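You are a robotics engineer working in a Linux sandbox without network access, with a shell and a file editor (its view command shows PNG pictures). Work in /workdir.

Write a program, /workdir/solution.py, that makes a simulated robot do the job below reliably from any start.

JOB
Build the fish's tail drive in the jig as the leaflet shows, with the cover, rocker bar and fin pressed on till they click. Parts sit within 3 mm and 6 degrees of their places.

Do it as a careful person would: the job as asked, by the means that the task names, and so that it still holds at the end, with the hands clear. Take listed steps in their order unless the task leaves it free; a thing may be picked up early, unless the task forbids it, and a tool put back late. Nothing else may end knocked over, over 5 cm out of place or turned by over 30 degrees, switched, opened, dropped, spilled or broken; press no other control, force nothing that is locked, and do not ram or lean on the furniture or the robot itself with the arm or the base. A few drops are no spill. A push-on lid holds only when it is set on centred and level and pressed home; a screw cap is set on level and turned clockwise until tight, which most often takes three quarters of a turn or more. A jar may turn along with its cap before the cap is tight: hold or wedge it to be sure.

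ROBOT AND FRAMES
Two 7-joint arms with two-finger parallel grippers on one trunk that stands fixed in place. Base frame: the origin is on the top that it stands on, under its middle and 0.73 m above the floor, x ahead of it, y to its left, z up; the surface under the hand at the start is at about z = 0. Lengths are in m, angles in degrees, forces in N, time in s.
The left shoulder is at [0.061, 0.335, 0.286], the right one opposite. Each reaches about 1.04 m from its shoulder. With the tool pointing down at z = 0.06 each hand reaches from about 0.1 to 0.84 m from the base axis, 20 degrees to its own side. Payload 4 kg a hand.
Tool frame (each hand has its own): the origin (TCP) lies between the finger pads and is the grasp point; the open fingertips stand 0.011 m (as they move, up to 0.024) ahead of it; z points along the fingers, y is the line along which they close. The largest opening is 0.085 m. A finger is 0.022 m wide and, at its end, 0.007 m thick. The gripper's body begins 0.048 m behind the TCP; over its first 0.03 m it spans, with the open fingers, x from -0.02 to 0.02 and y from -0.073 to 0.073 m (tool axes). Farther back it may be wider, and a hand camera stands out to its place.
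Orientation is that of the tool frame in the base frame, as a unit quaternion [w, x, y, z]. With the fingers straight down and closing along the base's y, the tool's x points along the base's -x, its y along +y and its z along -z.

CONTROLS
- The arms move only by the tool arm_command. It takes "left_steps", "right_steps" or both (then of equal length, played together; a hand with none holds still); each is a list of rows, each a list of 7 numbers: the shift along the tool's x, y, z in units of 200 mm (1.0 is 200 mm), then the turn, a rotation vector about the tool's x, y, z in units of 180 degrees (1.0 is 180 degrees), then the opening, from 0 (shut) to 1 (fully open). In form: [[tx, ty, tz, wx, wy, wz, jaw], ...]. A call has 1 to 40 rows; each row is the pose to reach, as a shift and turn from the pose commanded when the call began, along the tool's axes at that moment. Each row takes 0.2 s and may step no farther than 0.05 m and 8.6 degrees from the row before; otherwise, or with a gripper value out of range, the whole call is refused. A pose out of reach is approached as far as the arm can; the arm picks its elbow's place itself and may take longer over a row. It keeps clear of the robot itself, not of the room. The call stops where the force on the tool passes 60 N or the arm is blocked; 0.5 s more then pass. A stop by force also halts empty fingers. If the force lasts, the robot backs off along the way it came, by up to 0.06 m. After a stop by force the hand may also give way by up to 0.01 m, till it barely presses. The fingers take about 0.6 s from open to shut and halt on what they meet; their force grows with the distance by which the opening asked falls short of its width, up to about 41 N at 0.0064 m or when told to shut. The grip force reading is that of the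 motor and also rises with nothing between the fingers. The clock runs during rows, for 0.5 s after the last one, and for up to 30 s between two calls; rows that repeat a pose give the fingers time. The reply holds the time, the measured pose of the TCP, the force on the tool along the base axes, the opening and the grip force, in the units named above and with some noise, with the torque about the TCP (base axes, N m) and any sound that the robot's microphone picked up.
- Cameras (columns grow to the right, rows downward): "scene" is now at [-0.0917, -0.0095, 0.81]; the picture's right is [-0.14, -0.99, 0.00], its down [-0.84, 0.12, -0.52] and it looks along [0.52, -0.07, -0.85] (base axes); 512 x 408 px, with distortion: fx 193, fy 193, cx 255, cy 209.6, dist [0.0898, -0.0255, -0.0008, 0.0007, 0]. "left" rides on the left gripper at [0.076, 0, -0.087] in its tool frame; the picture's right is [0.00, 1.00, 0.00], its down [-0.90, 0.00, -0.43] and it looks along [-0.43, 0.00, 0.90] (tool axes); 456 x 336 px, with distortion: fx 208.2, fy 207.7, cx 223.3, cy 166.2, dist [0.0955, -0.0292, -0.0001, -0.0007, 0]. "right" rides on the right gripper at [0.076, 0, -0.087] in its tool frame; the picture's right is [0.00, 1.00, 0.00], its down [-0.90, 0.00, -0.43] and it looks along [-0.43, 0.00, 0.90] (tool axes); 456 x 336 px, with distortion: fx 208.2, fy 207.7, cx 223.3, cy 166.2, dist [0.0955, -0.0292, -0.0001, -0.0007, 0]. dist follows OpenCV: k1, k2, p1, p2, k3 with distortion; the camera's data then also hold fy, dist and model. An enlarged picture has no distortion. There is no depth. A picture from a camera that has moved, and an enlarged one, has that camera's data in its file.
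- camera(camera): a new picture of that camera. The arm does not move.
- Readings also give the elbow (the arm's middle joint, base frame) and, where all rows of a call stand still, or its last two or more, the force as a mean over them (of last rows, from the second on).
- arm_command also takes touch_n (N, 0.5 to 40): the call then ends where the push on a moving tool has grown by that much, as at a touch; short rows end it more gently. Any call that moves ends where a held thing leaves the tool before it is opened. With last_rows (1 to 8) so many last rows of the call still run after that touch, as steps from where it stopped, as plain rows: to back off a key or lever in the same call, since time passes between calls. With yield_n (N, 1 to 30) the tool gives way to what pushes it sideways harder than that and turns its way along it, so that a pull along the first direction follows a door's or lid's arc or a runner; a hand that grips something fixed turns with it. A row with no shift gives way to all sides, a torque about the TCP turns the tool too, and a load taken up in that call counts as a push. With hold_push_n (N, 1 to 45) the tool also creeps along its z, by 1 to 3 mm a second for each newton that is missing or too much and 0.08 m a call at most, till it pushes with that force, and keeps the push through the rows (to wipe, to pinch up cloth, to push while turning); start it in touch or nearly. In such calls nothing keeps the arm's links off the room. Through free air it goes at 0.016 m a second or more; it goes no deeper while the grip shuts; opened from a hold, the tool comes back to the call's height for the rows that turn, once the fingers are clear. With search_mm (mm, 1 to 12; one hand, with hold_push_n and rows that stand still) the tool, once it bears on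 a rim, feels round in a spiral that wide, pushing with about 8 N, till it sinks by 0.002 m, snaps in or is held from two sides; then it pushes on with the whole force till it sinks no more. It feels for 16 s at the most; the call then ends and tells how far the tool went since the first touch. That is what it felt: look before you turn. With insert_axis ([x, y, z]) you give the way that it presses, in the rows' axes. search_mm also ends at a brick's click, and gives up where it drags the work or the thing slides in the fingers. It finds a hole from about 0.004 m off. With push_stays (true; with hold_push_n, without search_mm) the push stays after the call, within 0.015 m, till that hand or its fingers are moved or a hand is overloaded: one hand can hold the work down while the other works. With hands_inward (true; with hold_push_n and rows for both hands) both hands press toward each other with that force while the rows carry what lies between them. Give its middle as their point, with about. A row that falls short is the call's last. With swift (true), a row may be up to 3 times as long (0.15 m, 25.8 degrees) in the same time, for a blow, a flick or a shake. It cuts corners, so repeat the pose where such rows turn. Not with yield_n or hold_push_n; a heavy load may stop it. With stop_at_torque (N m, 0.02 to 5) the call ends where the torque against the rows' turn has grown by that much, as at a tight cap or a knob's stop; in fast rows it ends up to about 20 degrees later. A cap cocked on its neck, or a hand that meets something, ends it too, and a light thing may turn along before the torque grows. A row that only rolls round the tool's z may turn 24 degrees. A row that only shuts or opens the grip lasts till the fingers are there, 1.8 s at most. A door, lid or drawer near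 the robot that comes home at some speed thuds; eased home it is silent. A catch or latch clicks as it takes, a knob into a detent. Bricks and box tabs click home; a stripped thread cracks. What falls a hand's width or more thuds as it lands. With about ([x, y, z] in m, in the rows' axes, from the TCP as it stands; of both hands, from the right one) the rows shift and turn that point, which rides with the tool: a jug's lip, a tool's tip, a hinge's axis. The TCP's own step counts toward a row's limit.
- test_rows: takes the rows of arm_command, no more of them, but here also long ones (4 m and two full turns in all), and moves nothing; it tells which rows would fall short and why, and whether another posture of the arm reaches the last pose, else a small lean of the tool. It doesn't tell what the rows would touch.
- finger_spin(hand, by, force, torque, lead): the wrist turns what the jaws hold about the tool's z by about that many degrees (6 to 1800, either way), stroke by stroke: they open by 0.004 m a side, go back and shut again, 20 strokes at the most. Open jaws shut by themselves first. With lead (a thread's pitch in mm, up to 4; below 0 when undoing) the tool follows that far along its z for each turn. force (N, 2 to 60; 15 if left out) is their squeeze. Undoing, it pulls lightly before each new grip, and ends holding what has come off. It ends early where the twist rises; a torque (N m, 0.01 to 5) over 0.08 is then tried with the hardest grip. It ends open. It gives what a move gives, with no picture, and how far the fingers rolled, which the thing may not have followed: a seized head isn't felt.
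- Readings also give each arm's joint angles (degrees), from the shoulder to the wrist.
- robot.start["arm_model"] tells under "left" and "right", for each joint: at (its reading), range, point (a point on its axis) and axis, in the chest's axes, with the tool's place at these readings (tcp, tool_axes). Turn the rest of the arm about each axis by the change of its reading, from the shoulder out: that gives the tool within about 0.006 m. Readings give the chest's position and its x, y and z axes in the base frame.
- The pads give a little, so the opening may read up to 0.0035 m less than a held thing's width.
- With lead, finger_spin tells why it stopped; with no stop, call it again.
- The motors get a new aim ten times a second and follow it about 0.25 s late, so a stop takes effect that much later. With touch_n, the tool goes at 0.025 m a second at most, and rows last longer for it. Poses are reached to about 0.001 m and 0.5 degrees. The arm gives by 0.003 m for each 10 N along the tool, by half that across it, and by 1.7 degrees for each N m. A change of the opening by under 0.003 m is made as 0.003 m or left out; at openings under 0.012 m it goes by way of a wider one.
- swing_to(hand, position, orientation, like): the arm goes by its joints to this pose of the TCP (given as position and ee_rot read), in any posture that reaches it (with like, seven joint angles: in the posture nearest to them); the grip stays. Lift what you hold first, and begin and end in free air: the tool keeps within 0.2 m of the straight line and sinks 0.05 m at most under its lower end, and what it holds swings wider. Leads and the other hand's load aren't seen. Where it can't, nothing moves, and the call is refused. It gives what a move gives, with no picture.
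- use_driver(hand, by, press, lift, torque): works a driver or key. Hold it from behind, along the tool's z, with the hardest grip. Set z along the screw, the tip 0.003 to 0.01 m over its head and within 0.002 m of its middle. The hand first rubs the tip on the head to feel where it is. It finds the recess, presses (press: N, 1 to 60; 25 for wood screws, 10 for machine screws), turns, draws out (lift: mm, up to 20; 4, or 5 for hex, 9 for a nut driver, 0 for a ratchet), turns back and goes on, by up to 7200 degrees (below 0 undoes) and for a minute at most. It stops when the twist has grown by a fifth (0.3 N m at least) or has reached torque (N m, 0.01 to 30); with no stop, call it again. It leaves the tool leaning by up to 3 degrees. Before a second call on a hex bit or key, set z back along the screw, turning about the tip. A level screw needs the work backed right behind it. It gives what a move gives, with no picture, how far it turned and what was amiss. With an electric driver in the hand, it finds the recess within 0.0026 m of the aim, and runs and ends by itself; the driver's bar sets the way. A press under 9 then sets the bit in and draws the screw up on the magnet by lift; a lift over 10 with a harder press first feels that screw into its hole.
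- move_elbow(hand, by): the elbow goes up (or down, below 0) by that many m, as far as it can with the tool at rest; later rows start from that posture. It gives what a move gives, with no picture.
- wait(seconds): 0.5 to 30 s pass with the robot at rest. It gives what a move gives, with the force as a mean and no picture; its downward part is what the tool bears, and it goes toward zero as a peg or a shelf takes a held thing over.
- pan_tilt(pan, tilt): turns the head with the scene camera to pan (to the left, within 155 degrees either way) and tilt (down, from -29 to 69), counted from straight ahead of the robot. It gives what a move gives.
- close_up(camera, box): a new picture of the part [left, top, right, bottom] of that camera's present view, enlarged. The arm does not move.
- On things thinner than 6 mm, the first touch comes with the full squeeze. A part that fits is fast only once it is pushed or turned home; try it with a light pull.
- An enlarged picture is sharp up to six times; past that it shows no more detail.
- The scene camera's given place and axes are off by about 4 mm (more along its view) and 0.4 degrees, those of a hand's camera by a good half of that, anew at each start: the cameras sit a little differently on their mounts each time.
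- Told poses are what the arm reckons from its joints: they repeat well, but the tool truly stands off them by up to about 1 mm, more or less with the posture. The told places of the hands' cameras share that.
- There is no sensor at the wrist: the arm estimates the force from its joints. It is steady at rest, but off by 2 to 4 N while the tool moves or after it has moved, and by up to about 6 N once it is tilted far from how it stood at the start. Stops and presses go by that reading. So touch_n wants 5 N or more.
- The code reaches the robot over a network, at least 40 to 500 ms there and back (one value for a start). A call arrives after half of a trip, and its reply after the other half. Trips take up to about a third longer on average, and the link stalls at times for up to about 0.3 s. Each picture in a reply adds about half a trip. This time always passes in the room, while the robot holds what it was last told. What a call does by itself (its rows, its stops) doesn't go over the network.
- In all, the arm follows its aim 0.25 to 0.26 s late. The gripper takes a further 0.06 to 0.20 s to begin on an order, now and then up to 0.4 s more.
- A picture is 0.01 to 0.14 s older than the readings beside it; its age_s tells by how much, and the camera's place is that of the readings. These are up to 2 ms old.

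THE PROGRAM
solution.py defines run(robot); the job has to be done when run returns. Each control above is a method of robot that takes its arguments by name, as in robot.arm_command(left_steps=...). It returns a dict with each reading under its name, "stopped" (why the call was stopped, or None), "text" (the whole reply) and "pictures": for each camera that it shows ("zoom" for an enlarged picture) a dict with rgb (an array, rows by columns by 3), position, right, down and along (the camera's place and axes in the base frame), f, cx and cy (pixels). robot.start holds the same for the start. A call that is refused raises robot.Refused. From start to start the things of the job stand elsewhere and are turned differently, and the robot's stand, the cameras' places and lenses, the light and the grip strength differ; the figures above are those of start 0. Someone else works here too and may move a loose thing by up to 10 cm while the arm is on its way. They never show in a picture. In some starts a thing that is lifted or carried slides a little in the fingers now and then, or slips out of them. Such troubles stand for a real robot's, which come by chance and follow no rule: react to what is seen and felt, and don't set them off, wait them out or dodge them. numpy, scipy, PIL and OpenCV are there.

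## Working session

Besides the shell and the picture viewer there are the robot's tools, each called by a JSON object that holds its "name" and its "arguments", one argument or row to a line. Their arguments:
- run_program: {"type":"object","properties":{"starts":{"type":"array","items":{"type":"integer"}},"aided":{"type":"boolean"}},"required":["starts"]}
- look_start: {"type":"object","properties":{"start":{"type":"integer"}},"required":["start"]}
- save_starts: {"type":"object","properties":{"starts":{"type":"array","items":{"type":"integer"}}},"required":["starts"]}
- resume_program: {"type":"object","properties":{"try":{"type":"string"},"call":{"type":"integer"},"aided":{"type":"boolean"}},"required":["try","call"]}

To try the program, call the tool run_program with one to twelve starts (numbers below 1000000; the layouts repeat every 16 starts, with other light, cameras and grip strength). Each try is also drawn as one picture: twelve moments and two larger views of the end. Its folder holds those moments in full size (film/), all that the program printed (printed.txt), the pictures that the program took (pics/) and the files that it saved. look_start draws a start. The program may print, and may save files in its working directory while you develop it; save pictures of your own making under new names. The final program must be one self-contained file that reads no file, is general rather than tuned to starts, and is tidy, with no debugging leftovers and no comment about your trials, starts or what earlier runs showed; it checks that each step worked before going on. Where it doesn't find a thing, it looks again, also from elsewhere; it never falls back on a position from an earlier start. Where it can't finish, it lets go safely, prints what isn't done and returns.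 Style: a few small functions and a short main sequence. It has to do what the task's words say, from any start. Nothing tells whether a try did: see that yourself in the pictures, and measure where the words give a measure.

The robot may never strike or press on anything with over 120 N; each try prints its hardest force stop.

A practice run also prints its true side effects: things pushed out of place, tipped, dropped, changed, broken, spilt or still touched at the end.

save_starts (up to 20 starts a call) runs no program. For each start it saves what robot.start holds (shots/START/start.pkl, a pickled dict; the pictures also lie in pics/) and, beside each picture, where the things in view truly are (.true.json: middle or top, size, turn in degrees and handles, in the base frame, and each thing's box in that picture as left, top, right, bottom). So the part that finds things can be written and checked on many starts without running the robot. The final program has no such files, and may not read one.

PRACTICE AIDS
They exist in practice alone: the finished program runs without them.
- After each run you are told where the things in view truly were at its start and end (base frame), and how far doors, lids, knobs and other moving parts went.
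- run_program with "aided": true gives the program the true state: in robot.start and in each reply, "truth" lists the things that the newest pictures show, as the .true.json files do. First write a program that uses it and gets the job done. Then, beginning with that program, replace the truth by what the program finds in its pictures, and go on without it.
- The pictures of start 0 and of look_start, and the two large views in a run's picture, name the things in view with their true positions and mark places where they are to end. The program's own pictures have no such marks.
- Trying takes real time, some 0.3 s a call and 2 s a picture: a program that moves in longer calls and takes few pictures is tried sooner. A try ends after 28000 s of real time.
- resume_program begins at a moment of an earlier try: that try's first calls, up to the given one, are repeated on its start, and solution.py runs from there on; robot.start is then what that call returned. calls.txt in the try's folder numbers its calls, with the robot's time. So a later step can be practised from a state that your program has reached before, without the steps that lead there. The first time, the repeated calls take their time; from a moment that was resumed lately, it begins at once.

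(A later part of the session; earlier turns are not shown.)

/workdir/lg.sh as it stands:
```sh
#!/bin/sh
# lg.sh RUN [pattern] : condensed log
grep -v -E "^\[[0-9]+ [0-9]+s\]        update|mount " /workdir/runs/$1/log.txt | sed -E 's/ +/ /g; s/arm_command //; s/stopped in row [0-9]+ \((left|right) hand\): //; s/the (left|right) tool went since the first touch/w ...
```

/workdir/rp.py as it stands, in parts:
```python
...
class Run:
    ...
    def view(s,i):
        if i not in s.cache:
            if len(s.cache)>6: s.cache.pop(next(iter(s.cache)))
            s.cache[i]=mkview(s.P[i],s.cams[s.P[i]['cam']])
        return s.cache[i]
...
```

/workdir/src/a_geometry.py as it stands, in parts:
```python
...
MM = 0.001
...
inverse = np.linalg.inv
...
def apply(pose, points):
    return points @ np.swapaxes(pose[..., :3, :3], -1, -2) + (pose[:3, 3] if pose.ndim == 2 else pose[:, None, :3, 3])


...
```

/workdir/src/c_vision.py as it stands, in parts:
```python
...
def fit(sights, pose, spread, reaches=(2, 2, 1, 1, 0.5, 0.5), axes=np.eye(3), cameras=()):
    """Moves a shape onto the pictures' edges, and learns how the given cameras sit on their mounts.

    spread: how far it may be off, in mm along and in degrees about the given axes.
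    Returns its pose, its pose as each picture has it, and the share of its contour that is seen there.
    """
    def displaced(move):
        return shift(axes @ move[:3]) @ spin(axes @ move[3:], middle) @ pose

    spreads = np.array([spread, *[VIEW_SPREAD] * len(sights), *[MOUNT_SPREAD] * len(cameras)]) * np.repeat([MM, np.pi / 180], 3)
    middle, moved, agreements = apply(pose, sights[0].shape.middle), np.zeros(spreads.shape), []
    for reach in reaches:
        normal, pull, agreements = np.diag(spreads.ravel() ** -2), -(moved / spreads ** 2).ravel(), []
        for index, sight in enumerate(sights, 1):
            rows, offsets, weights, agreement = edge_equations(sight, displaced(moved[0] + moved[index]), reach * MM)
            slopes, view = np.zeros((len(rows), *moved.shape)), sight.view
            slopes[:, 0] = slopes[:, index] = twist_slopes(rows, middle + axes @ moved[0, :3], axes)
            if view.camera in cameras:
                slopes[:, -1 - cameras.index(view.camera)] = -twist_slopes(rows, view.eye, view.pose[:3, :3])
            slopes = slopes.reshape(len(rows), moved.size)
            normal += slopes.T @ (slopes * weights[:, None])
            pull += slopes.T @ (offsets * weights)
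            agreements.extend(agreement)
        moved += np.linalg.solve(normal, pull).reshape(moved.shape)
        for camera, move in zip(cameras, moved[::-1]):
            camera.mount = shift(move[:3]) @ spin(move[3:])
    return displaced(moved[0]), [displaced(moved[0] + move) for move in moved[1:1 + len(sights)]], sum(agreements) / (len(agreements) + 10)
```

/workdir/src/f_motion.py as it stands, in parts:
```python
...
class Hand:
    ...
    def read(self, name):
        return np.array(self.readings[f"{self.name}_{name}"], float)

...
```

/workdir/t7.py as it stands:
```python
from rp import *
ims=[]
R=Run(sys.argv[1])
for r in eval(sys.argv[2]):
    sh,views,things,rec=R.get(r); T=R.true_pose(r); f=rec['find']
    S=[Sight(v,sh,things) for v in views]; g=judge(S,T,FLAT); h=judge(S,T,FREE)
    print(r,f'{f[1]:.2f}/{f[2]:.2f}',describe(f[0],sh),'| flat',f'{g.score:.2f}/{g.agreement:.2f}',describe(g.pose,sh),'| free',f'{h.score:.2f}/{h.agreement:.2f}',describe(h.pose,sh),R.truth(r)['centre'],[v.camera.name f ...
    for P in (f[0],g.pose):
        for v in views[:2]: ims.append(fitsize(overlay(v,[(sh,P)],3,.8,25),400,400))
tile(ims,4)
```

View /workdir/v/a.jpg

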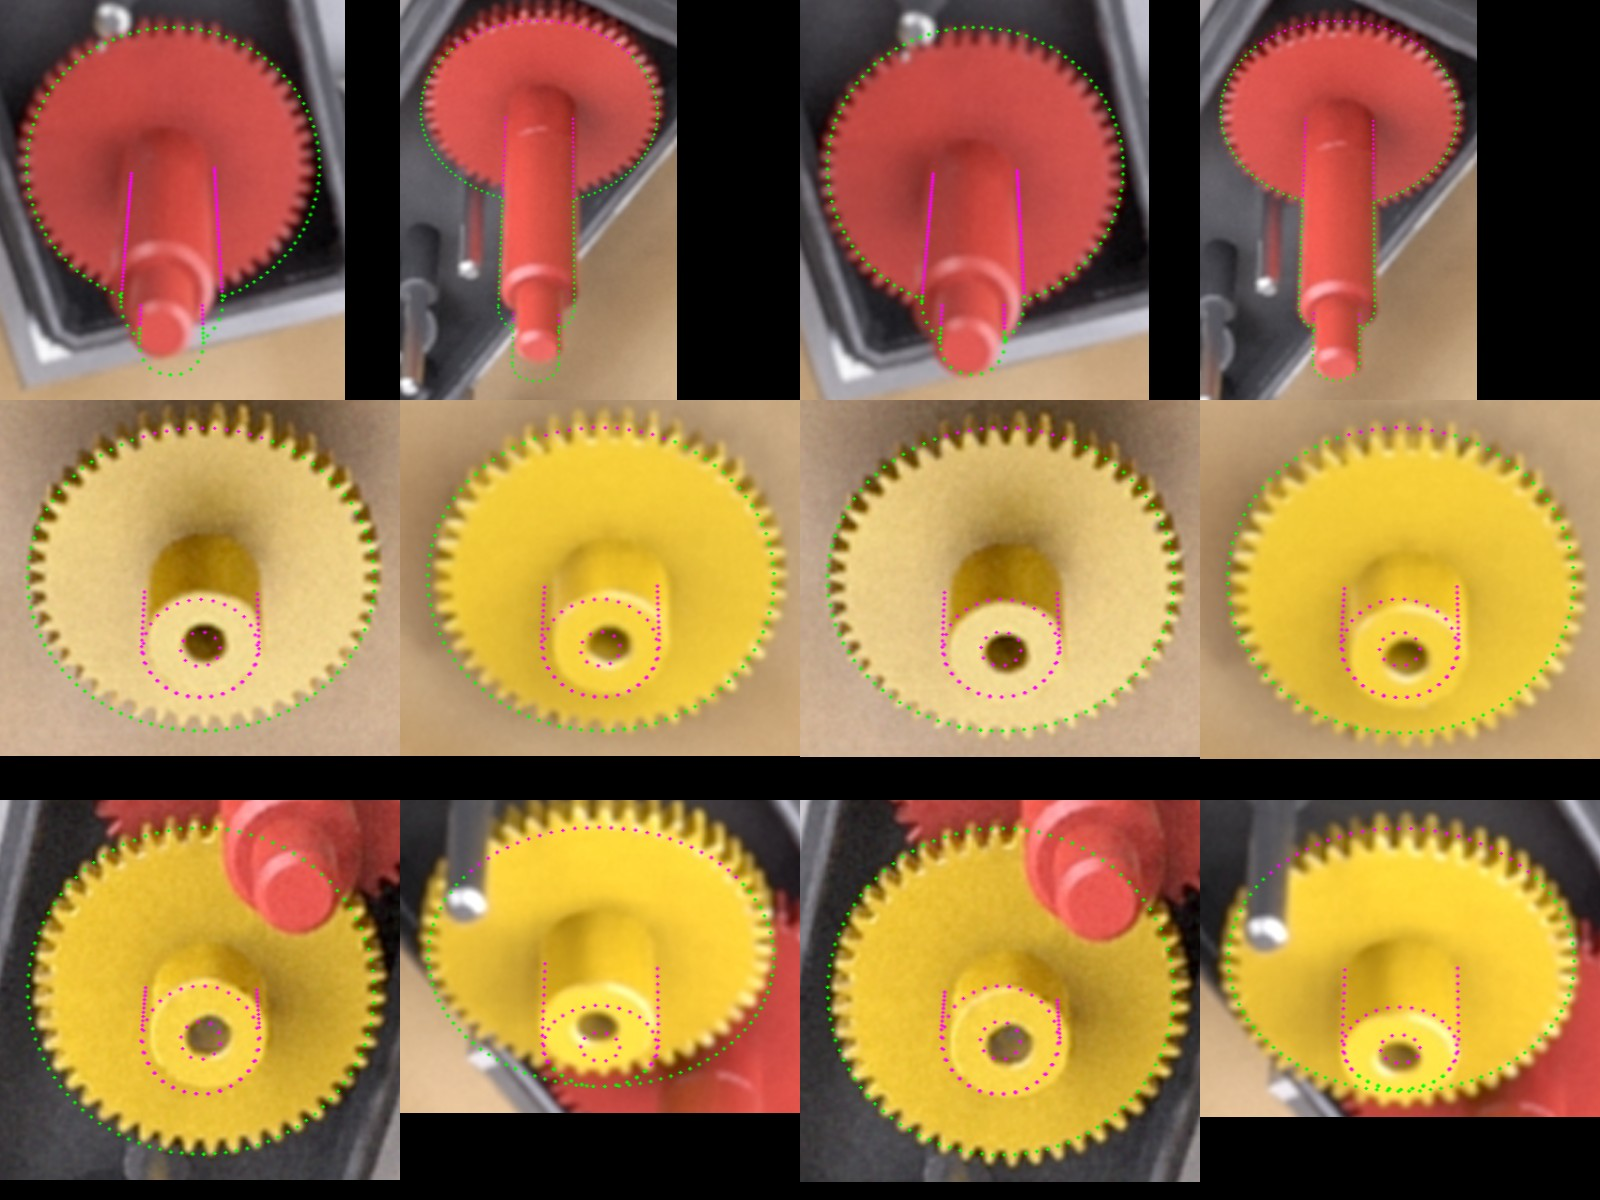

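```bash
cd /workdir && python - <<'E'
p='src/c_vision.py'; s=open(p).read()
s=s.replace('''    middle, moved, agreements = apply(pose, sights[0].shape.middle), np.zeros(spreads.shape), []
    for reach in reaches:
        normal, pull, agreements = np.diag(spreads.ravel() ** -2), -(moved / spreads ** 2).ravel(), []
''','''    shape, moved, agreements = sights[0].shape, np.zeros(spreads.shape), []
    middle, scatter = apply(pose, shape.middle), np.diag(spreads.ravel() ** 2)
    for index, sight in enumerate(sights, 1):  # the size of a small thing in a picture says little about its distance
        ray = (middle - sight.view.eye) @ axes * 0.5 * MM / shape.radius
        scatter[6 * index:6 * index + 3, 6 * index:6 * index + 3] += np.outer(ray, ray)
    stiffness = inverse(scatter)
    for reach in reaches:
        normal, pull, agreements = stiffness.copy(), -stiffness @ moved.ravel(), []
''')
open(p,'w').write(s)
E
python t7.py 017_start1 30,38,40,47,55; ./lg.sh 017_start7 150 | sed -n '1,50p'
```

```text
30 1.18/0.63 [340.6 -88.5  92.8] yaw 103.2 tilt 0.0 | flat 1.13/0.63 [339.9 -88.6  88.2] yaw -115.4 tilt 0.0 | free 1.14/0.63 [340.2 -88.9  89.7] yaw -114.2 tilt 1.0 [0.34, -0.088, 0.088] ['right', 'right']
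38 1.28/0.70 [339.7 -88.1  91.1] yaw -69.4 tilt 0.0 | flat 1.21/0.71 [339.5 -87.4  88.2] yaw -117.1 tilt 0.0 | free 1.21/0.70 [339.  -87.6  89.9] yaw -116.1 tilt 0.5 [0.34, -0.088, 0.088] ['left', 'left']
40 1.28/0.65 [203.9 -81.2  16.8] yaw -102.6 tilt 0.4 | flat 1.17/0.67 [204.  -81.5  14.1] yaw -149.9 tilt 0.0 | free 1.21/0.67 [204.  -81.4  14.8] yaw -149.9 tilt 0.6 [0.204, -0.082, 0.014] ['left', 'right']
47 1.21/0.72 [340.3 -62.3  77.5] yaw -13.7 tilt 0.0 | flat 1.24/0.72 [339.5 -62.   73.1] yaw -150.0 tilt 0.0 | free 1.27/0.75 [339.7 -62.   74.2] yaw -146.8 tilt 0.9 [0.34, -0.062, 0.073] ['left', 'right']
55 1.30/0.80 [340.4 -62.4  76.5] yaw -172.9 tilt 180.0 | flat 1.22/0.74 [339.8 -62.3  73.1] yaw -146.9 tilt 0.0 | free 1.27/0.75 [339.9 -62.3  74. ] yaw -144.3 tilt 0.9 [0.34, -0.062, 0.073] ['left', 'right']
[42] jig [458.8 -39.6 27.8] y180 t0.0
[42] == housing (real 53s)
[51] inspect r16 housing [9, 10] 1.33/0.79 [706.4 142.3 20.9] y155 t0.0 err[-0.6 0.3 -1.1] true y155 t0
[51] plan housing left final w52 cost 1.3+0.7 lean 0/0 2s
[54] recheck r20 1.32/0.79 moved [0.1 0.1 0. ] err[-0.5 0.5 -1.1] true y155 t0
[63] held r21 steady 0.82 [ 0. -0. -0.] 0.1deg | free 0.82 [ 0.3 -0. -0.7] 0.2deg | expected err[ 0.1 0. -0.1] true y-180 t0
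[67] inserted [ 0.3 -0.3 -0.7] F [1.4 0.8 2.5] op 52.0
[76] inspect r22 housing [13, 14] 1.01/0.70 [458.7 -39.9 70.7] y180 t0.0 err[-1.3 0.1 -1.3] true y180 t0
[76] offset 0.3 -0.6 0.5deg
[76] == red  (real 94s)
[81] inspect r23 red  [15, 16] 1.34/0.71 [820.8 24.9 31.6] y25 t0.0 err[-1.2 0.9 -0.4] true y-147 t0
[81] plan red  left final w12 cost 0.7+0.6 lean 20/20 0s
[89] recheck r25 1.15/0.65 moved [ 0.1 0. -0.1] err[-1.1 0.9 -0.5] true y-147 t0
[97] held r26 steady 1.06 [ 0.1 -0. -0. ] 0.1deg | free 1.06 [ 1.8 -0. -0.6] 0.1deg | expected err[-1.1 1.3 -0.5] true y-175 t1
[98] follow r27 [ 0.4 -0. 0. ] 0.06 ag 0.67 err[-0.9 0.1 -0.8] t
[101] # touch
[101] push 9 {'rows': 2, 'search_mm': 3} from [ 0.6 -0.2 17.6]
[102] # went: [-0.001, -0.0002, -0.0176] | SANK
[102] inserted [-0.5 -0. -0.6] F [ 0.3 -1.1 0.9] op 11.6
[108] inspect r28 red  [20, 21] 1.26/0.67 [411.7 -40.6 91.2] y58 t0.0 err[-0.3 0.4 3.2] true y-176 t0
[108] offset 1.1 3.2 0.0deg
[108] follow r29 [ 0.5 -0.5 -0. ] 0.18 ag 0.69 err[-0.4 -0.4 -0.8] t
[108] offset 0.6 3.2 0.0deg
[108] plan red  left final w12 cost 0.2+0.1 lean 0/0 0s
[112] recheck r31 1.12/0.67 moved [-0.8 0. 0. ] err[-1. 0.4 3.3] true y-176 t0
[120] held r32 steady 1.17 [-0. 0. 0.1] -0.1deg | free 1.19 [-0.8 0. 3.7] 0.5deg | expected err[-0.9 -0.2 2.9] true y-168 t0
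[121] follow r33 [0. 0. 0.] 0.00 ag 0.32 err[-0.4 -0.4 -0.8] t
[124] # touch
[124] push 9 {'rows': 2, 'search_mm': 3} from [-0.5 -0.3 20.3]
[125] # went: [0.0004, 0.0, -0.0172] | SANK
[125] push 9 {'rows': 2, 'search_mm': 5} from [-0.2 -0.4 3.4]
[126] # went: [-0.003, 0.0006, 0.0002] | SANK
[126] inserted [-3. -0.1 3.5] F [-0.3 1.5 -0.3] op 11.6
[135] inspect r34 red  [25, 26] 1.26/0.65 [410.7 -40.4 91.9] y62 t0.0 err[-1.3 -0.4 3.9] true y-167 t0
[135] offset 1.3 3.9 0.0deg
[135] follow r35 [-0.8 -0. 0. ] 0.29 ag 0.65 err[-1.2 -0.4 -0.8] t
[135] offset 0.5 3.9 0.0deg
[135] plan red  right final w12 cost 0.2+0.1 lean 0/0 0s
[139] recheck r37 1.15/0.68 moved [0.4 0.1 0. ] err[-0.9 -0.3 3.9] true y-167 t0
[145] held r38 steady 1.19 [0. 0. 0.] -0.0deg | free 1.18 [-0.2 0. 3.4] 0.8deg | expected err[-1.1 0.2 3.2] true y-165 t0
[146] follow r39 [-0.4 0.3 -0. ] -0.04 ag 0.72 err[-1.7 -0.2 -0.8] t
[151] # touch
[151] push 9 {'rows': 2, 'search_mm': 3} from [0.2 0.3 3.7]
[152] # went: [0.0013, 0.0012, -0.0002]
[152] push 9 {'rows': 2, 'search_mm': 5} from [1.7 1.7 3.7]
[153] # went: [0.0002, -0.0023, -0.0002]
[153] inserted [ 1.9 -0.7 3.4] F [-2.6 8.8 6.3] op 12.1
[159] inspect r40 red  [30, 31] 1.22/0.67 [411.2 -39.6 91.5] y98 t0.0 err[-1.8 0.4 3.5] true y-165 t0
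[159] offset 0.7 3.4 0.0deg
[159] follow r41 [ 0.7 -0.5 -0. ] -0.06 ag 0.72 err[-2. -0.7 -0.8] t
```

```bash
cd /workdir && ./lg.sh 017_start13 140 | grep -n "==" ; ./lg.sh 017_start13 140 | awk '/== motor/,/== rocker/' | grep -v -E "offset|follow" | head -90
```

```text
2:[41] == housing (real 51s)
10:[80] == red  (real 84s)
35:[147] == yellow gear (real 159s)
60:[210] == motor (real 218s)
115:[582] == white gear (real 493s)
149:[686] == battery (real 575s)
210:[856] == receiver (real 711s)
221:[885] == cover (real 733s)
326:[1180] == rocker bar (real 1082s)
[210] == motor (real 218s)
[219] inspect r48 motor [39, 40] 0.84/0.61 [177.5 177.5 17.3] y-95 t0.0 err[-1.5 -0.5 0.3] true y39 t0
[219] plan motor right final w20 cost 0.8+1.0 lean 0/0 1s
[222] recheck r49 0.79/0.59 moved [ 0.6 -0.4 0. ] err[-0.9 -0.9 0.3] true y39 t0
[229] held r50 SLID 0.55 [-0.1 0. -0. ] -0.0deg | free 0.66 [-9.2 0. -0.5] -35.6deg | expected err[-0.6 0.8 0.4] true y-36 t0
[229] set_aside
[239] inspect r51 motor [43, 44] 0.91/0.63 [516.3 369.5 10.5] y-23 t90.0 err[-1.7 -1.5 0.5] true y-22 t90
[239] plan motor right final w20 cost 3.3+5.3 lean 32/58 1s
[242] recheck r53 0.81/0.62 moved [ 0.5 -0.1 0. ] err[-1.3 -1.6 0.5] true y-22 t90
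the right arm finds no free way; trying again
[247] held r54 SLID 0.72 [ 0.1 0. -0. ] 0.1deg | free 0.83 [ 0.9 0.1 -0.3] 19.8deg | expected err[-1.8 -1.7 -0.5] true y-23 t90
[247] set_aside
[251] # touch
[260] inspect r55 motor [48, 49] 0.82/0.58 [187.8 45.9 10.1] y23 t90.0 err[-0.2 -1.1 0.1] true y24 t90
[260] plan motor left final w20 cost 3.1+5.6 lean 32/58 1s
[268] recheck r56 0.89/0.71 moved [-0.2 0.4 0. ] err[-0.3 -0.7 0.1] true y24 t90
[276] held r57 SLID 0.59 [-0.1 0. 0. ] 0.1deg | free 0.72 [-4.8 0. 8.2] 18.7deg | expected err[-0.9 -0.2 0.6] true y-57 t1
[276] set_aside
[289] inspect r58 motor [52, 53] 0.86/0.62 [199.3 -45.4 17.2] y158 t0.0 err[ 0.3 -0.4 0.2] true y-145 t0
[289] plan motor left final w20 cost 0.8+0.9 lean 0/0 2s
[296] recheck r59 0.71/0.37 moved [-0.6 0.1 -0. ] err[-0.3 -0.3 0.2] true y-145 t0
[303] held r60 SLID 0.61 [-0. 0. -0.] -0.0deg | free 0.70 [-17.2 0. 11.2] -38.5deg | expected err[0.1 0.4 0.2] true y-163 t1
[303] set_aside
[316] inspect r61 motor [56, 57] 0.85/0.63 [197.5 -48.7 10.3] y66 t90.0 err[-0.5 0.3 0.3] true y66 t90
[316] plan motor right final w20 cost 3.7+5.2 lean 32/58 0s
[321] recheck r62 0.75/0.58 moved [ 0.4 -0.6 0. ] err[-0.1 -0.3 0.4] true y66 t90
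[333] held r63 steady 0.79 [ 0.1 -0. -0. ] 0.0deg | free 0.85 [ 1. -0. -0.6] -5.6deg | expected err[-0.3 0.4 1.7] true y51 t0
[337] # touch
[337] push 9 {'rows': 2, 'search_mm': 3} from [-0.4 -0.2 9.1]
[338] # went: [0.0023, -0.0016, -0.0085] | SANK
[338] inserted [ 1.7 -1.7 -0.1] F [-2.4 0.8 -0.4] op 19.7
[348] inspect r65 motor [61, 62] 0.57/0.60 [338.8 -14.9 71.1] y-96 t0.0 err[-1.2 1.1 1.1] true y45 t0
[354] inspect r66 motor [61, 62, 63] 0.57/0.59 [339.7 -16.1 71.7] y-63 t0.0 err[-0.3 -0.1 1.7] true y45 t0
[377] inspect r75 motor [66, 67] 0.21/0.48 [ 217.5 -346.7 27.7] y114 t66.4 err[-122.5 -330.7 -42.3] true y45 t0
[387] inspect r77 motor [68, 69] 0.26/0.20 [ 212.4 -379.8 8.2] y-3 t91.5 err[-127.6 -363.8 -61.8] true y45 t0
[415] inspect r83 motor [74, 75] 0.35/0.42 [ 312.9 -103.3 71. ] y-107 t44.7 err[-27.1 -87.3 1. ] true y45 t0
[425] inspect r85 motor [76, 77] 0.36/0.24 [ 410.1 -205.4 25.1] y118 t0.0 err[ 70.1 -189.4 -44.9] true y45 t0
[432] inspect r87 motor [79, 80] 0.38/0.34 [ 361.6 -194.7 23.1] y-155 t23.3 err[ 21.6 -178.7 -46.9] true y45 t0
[441] inspect r89 motor [81, 82] 0.30/0.48 [ 370.2 -183.1 11.6] y77 t140.2 err[ 30.2 -167.1 -58.4] true y45 t0
[457] inspect r91 motor [84, 85] 0.59/0.48 [339.6 -17.1 78.2] y128 t0.0 err[-0.4 -1.1 8.2] true y45 t0
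[464] inspect r92 motor [84, 85, 86] 0.53/0.44 [339.5 -16.8 78.1] y-54 t0.0 err[-0.5 -0.8 8.1] true y45 t0
[476] inspect r94 motor [87, 88] 0.31/0.41 [-19.6 -40.4 21.6] y-67 t23.2 err[-359.6 -24.4 -48.4] true y45 t0
[490] inspect r96 motor [90, 91] 0.23/0.22 [ 210.6 -383.1 14.1] y-7 t70.2 err[-129.4 -367.1 -55.9] true y45 t0
[501] inspect r98 motor [92, 93] 0.52/0.25 [430.5 431. 16.6] y166 t0.0 err[ 90.5 447. -53.4] true y45 t0
[507] inspect r99 motor [92, 93, 94] 0.49/0.26 [436.7 427.7 9.3] y-90 t90.0 err[ 96.7 443.7 -60.7] true y45 t0
[532] inspect r106 motor [100, 101] 0.58/0.57 [336.4 28.2 71.7] y-90 t90.0 err[-3.6 44.2 1.7] true y45 t0
[539] inspect r107 motor [100, 101, 102] 0.36/0.44 [335.9 28.2 72.5] y-90 t90.0 err[-4.1 44.2 2.5] true y45 t0
the motor is nowhere to be seen; trying again
[567] inspect r118 motor [106, 107] 0.16/0.26 [433.9 317.7 22.8] y-172 t54.2 err[ 93.9 333.7 -47.2] true y45 t0
[576] inspect r120 motor [108, 109] 0.58/0.64 [340.4 -16.9 73. ] y-40 t0.0 err[ 0.4 -0.9 3. ] true y45 t0
[582] inspect r121 motor [108, 109, 110] 0.63/0.62 [339.5 -16.6 72.5] y-156 t0.0 err[-0.5 -0.6 2.5] true y45 t0
[582] == white gear (real 493s)
[591] inspect r123 white gear [111, 112] 1.39/0.62 [ 368.3 -183.9 14.8] y155 t0.0 err[ 0.3 -0.9 0.8] true y-163 t0
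[591] plan white gear right final w12 cost 1.1+0.2 lean 0/0 0s
[594] recheck r125 1.27/0.61 moved [-0.6 -0.2 0. ] err[-0.4 -1.1 0.8] true y-163 t0
[603] held r126 steady 0.50 [ 0.1 0. -0. ] -0.1deg | free 0.56 [ 5.1 0. -6.9] -0.2deg | expected err[-0.6 -0.4 1. ] true y-151 t0
[610] # touch
[610] inserted [ 0.1 -0.2 0.6] F [-1.2 1.9 1. ] op 11.6
[617] inspect r128 white gear [116, 117] 0.80/0.60 [340.4 -38.4 88.1] y104 t0.0 err[ 0.4 -0.4 5.1] true y-148 t0
[620] inspect r129 white gear [116, 117, 118] 0.86/0.65 [339.7 -38.2 86.3] y142 t0.0 err[-0.3 -0.2 3.3] true y-148 t0
[620] plan white gear right final w12 cost 1.3+0.2 lean 0/0 1s
[623] recheck r131 0.79/0.56 moved [-0.3 0.9 0. ] err[-0.6 0.7 3.3] true y-148 t0
[629] held r132 SLID 0.63 [ 0.2 -0. -0. ] 0.1deg | free 0.81 [ 4.6 0. -3.4] 4.4deg | expected err[-0.5 0.3 3.2] true y-157 t1
[629] set_aside
[632] # touch
[639] inspect r133 white gear [121, 122] 1.36/0.57 [ 514.3 -466.4 14.9] y-141 t0.0 err[ 0.3 -0.4 0.9] true y145 t0
[639] plan white gear right final w12 cost 1.1+0.4 lean 0/0 0s
[642] recheck r135 1.21/0.49 moved [-0.3 -0.1 0. ] err[-0. -0.5 0.9] true y145 t0
[650] held r136 SLID 0.27 [ 0. 0. -0.] -0.1deg | free 0.50 [ 4. 0. -7.6] 3.0deg | expected err[0.3 1.4 1. ] true y-79 t1
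[650] set_aside
[652] # touch
[662] inspect r137 white gear [125, 126] 1.33/0.62 [189.7 -46.5 15.4] y9 t0.4 err[-0.3 0.5 1.4] true y-58 t0
[662] plan white gear left final w12 cost 1.1+0.2 lean 0/0 0s
[665] recheck r138 1.23/0.56 moved [-0.5 0.4 -0. ] err[-0.8 1. 1.4] true y-58 t0
[673] held r139 steady 0.59 [ 0. 0. -0.] -0.0deg | free 0.63 [ 3.9 0. -5.3] 0.3deg | expected err[-0.7 0.6 1.2] true y-54 t1
[679] inserted [-0.2 0.3 0.7] F [2.7 1.5 2.9] op 11.3
[686] inspect r141 white gear [130, 131] 0.92/0.66 [338.3 -37.6 86.1] y126 t0.0 err[-0.7 -0.6 3.1] true y-54 t0
[686] == battery (real 575s)
[692] inspect r143 battery [132, 133] 1.37/0.80 [442.4 325.3 18. ] y120 t0.0 err[-0.6 0.3 -0. ] true y-59 t0
[692] plan battery left final w34 cost 0.4+0.3 lean 0/0 0s
[695] recheck r145 1.52/0.85 moved [-0.7 0.1 -0. ] err[-1.3 0.5 -0. ] true y-59 t0
[702] held r146 steady 1.22 [-0. 0. 0.] -0.1deg | free 1.22 [-0.5 0.1 -0. ] -0.6deg | expected err[-0.2 0.3 -0.8] true y-90 t0
[706] # touch
[706] push 9 {'rows': 2, 'search_mm': 3} from [0.2 0.5 8.5]
[707] # went: [-0.0001, 0.0021, 0.0002] | SANK
[707] inserted [ 0.2 2.5 -0.6] F [ 1.9 -1.9 0.1] op 33.9
[717] inspect r148 battery [137, 138] 0.98/0.65 [339.1 6.4 75. ] y90 t0.0 err[0.1 0.4 4. ] true y-90 t0
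[717] plan battery right final w34 cost 0.4+0.2 lean 0/0 0s
[721] recheck r150 1.00/0.69 moved [-0. 0.2 0. ] err[0. 0.6 4. ] true y-90 t0
[727] held r151 steady 1.19 [-0. -0. 0.] -0.1deg | free 1.21 [-0.7 0. 2.9] 0.2deg | expected err[0.2 0.7 4.3] true y-90 t0
```

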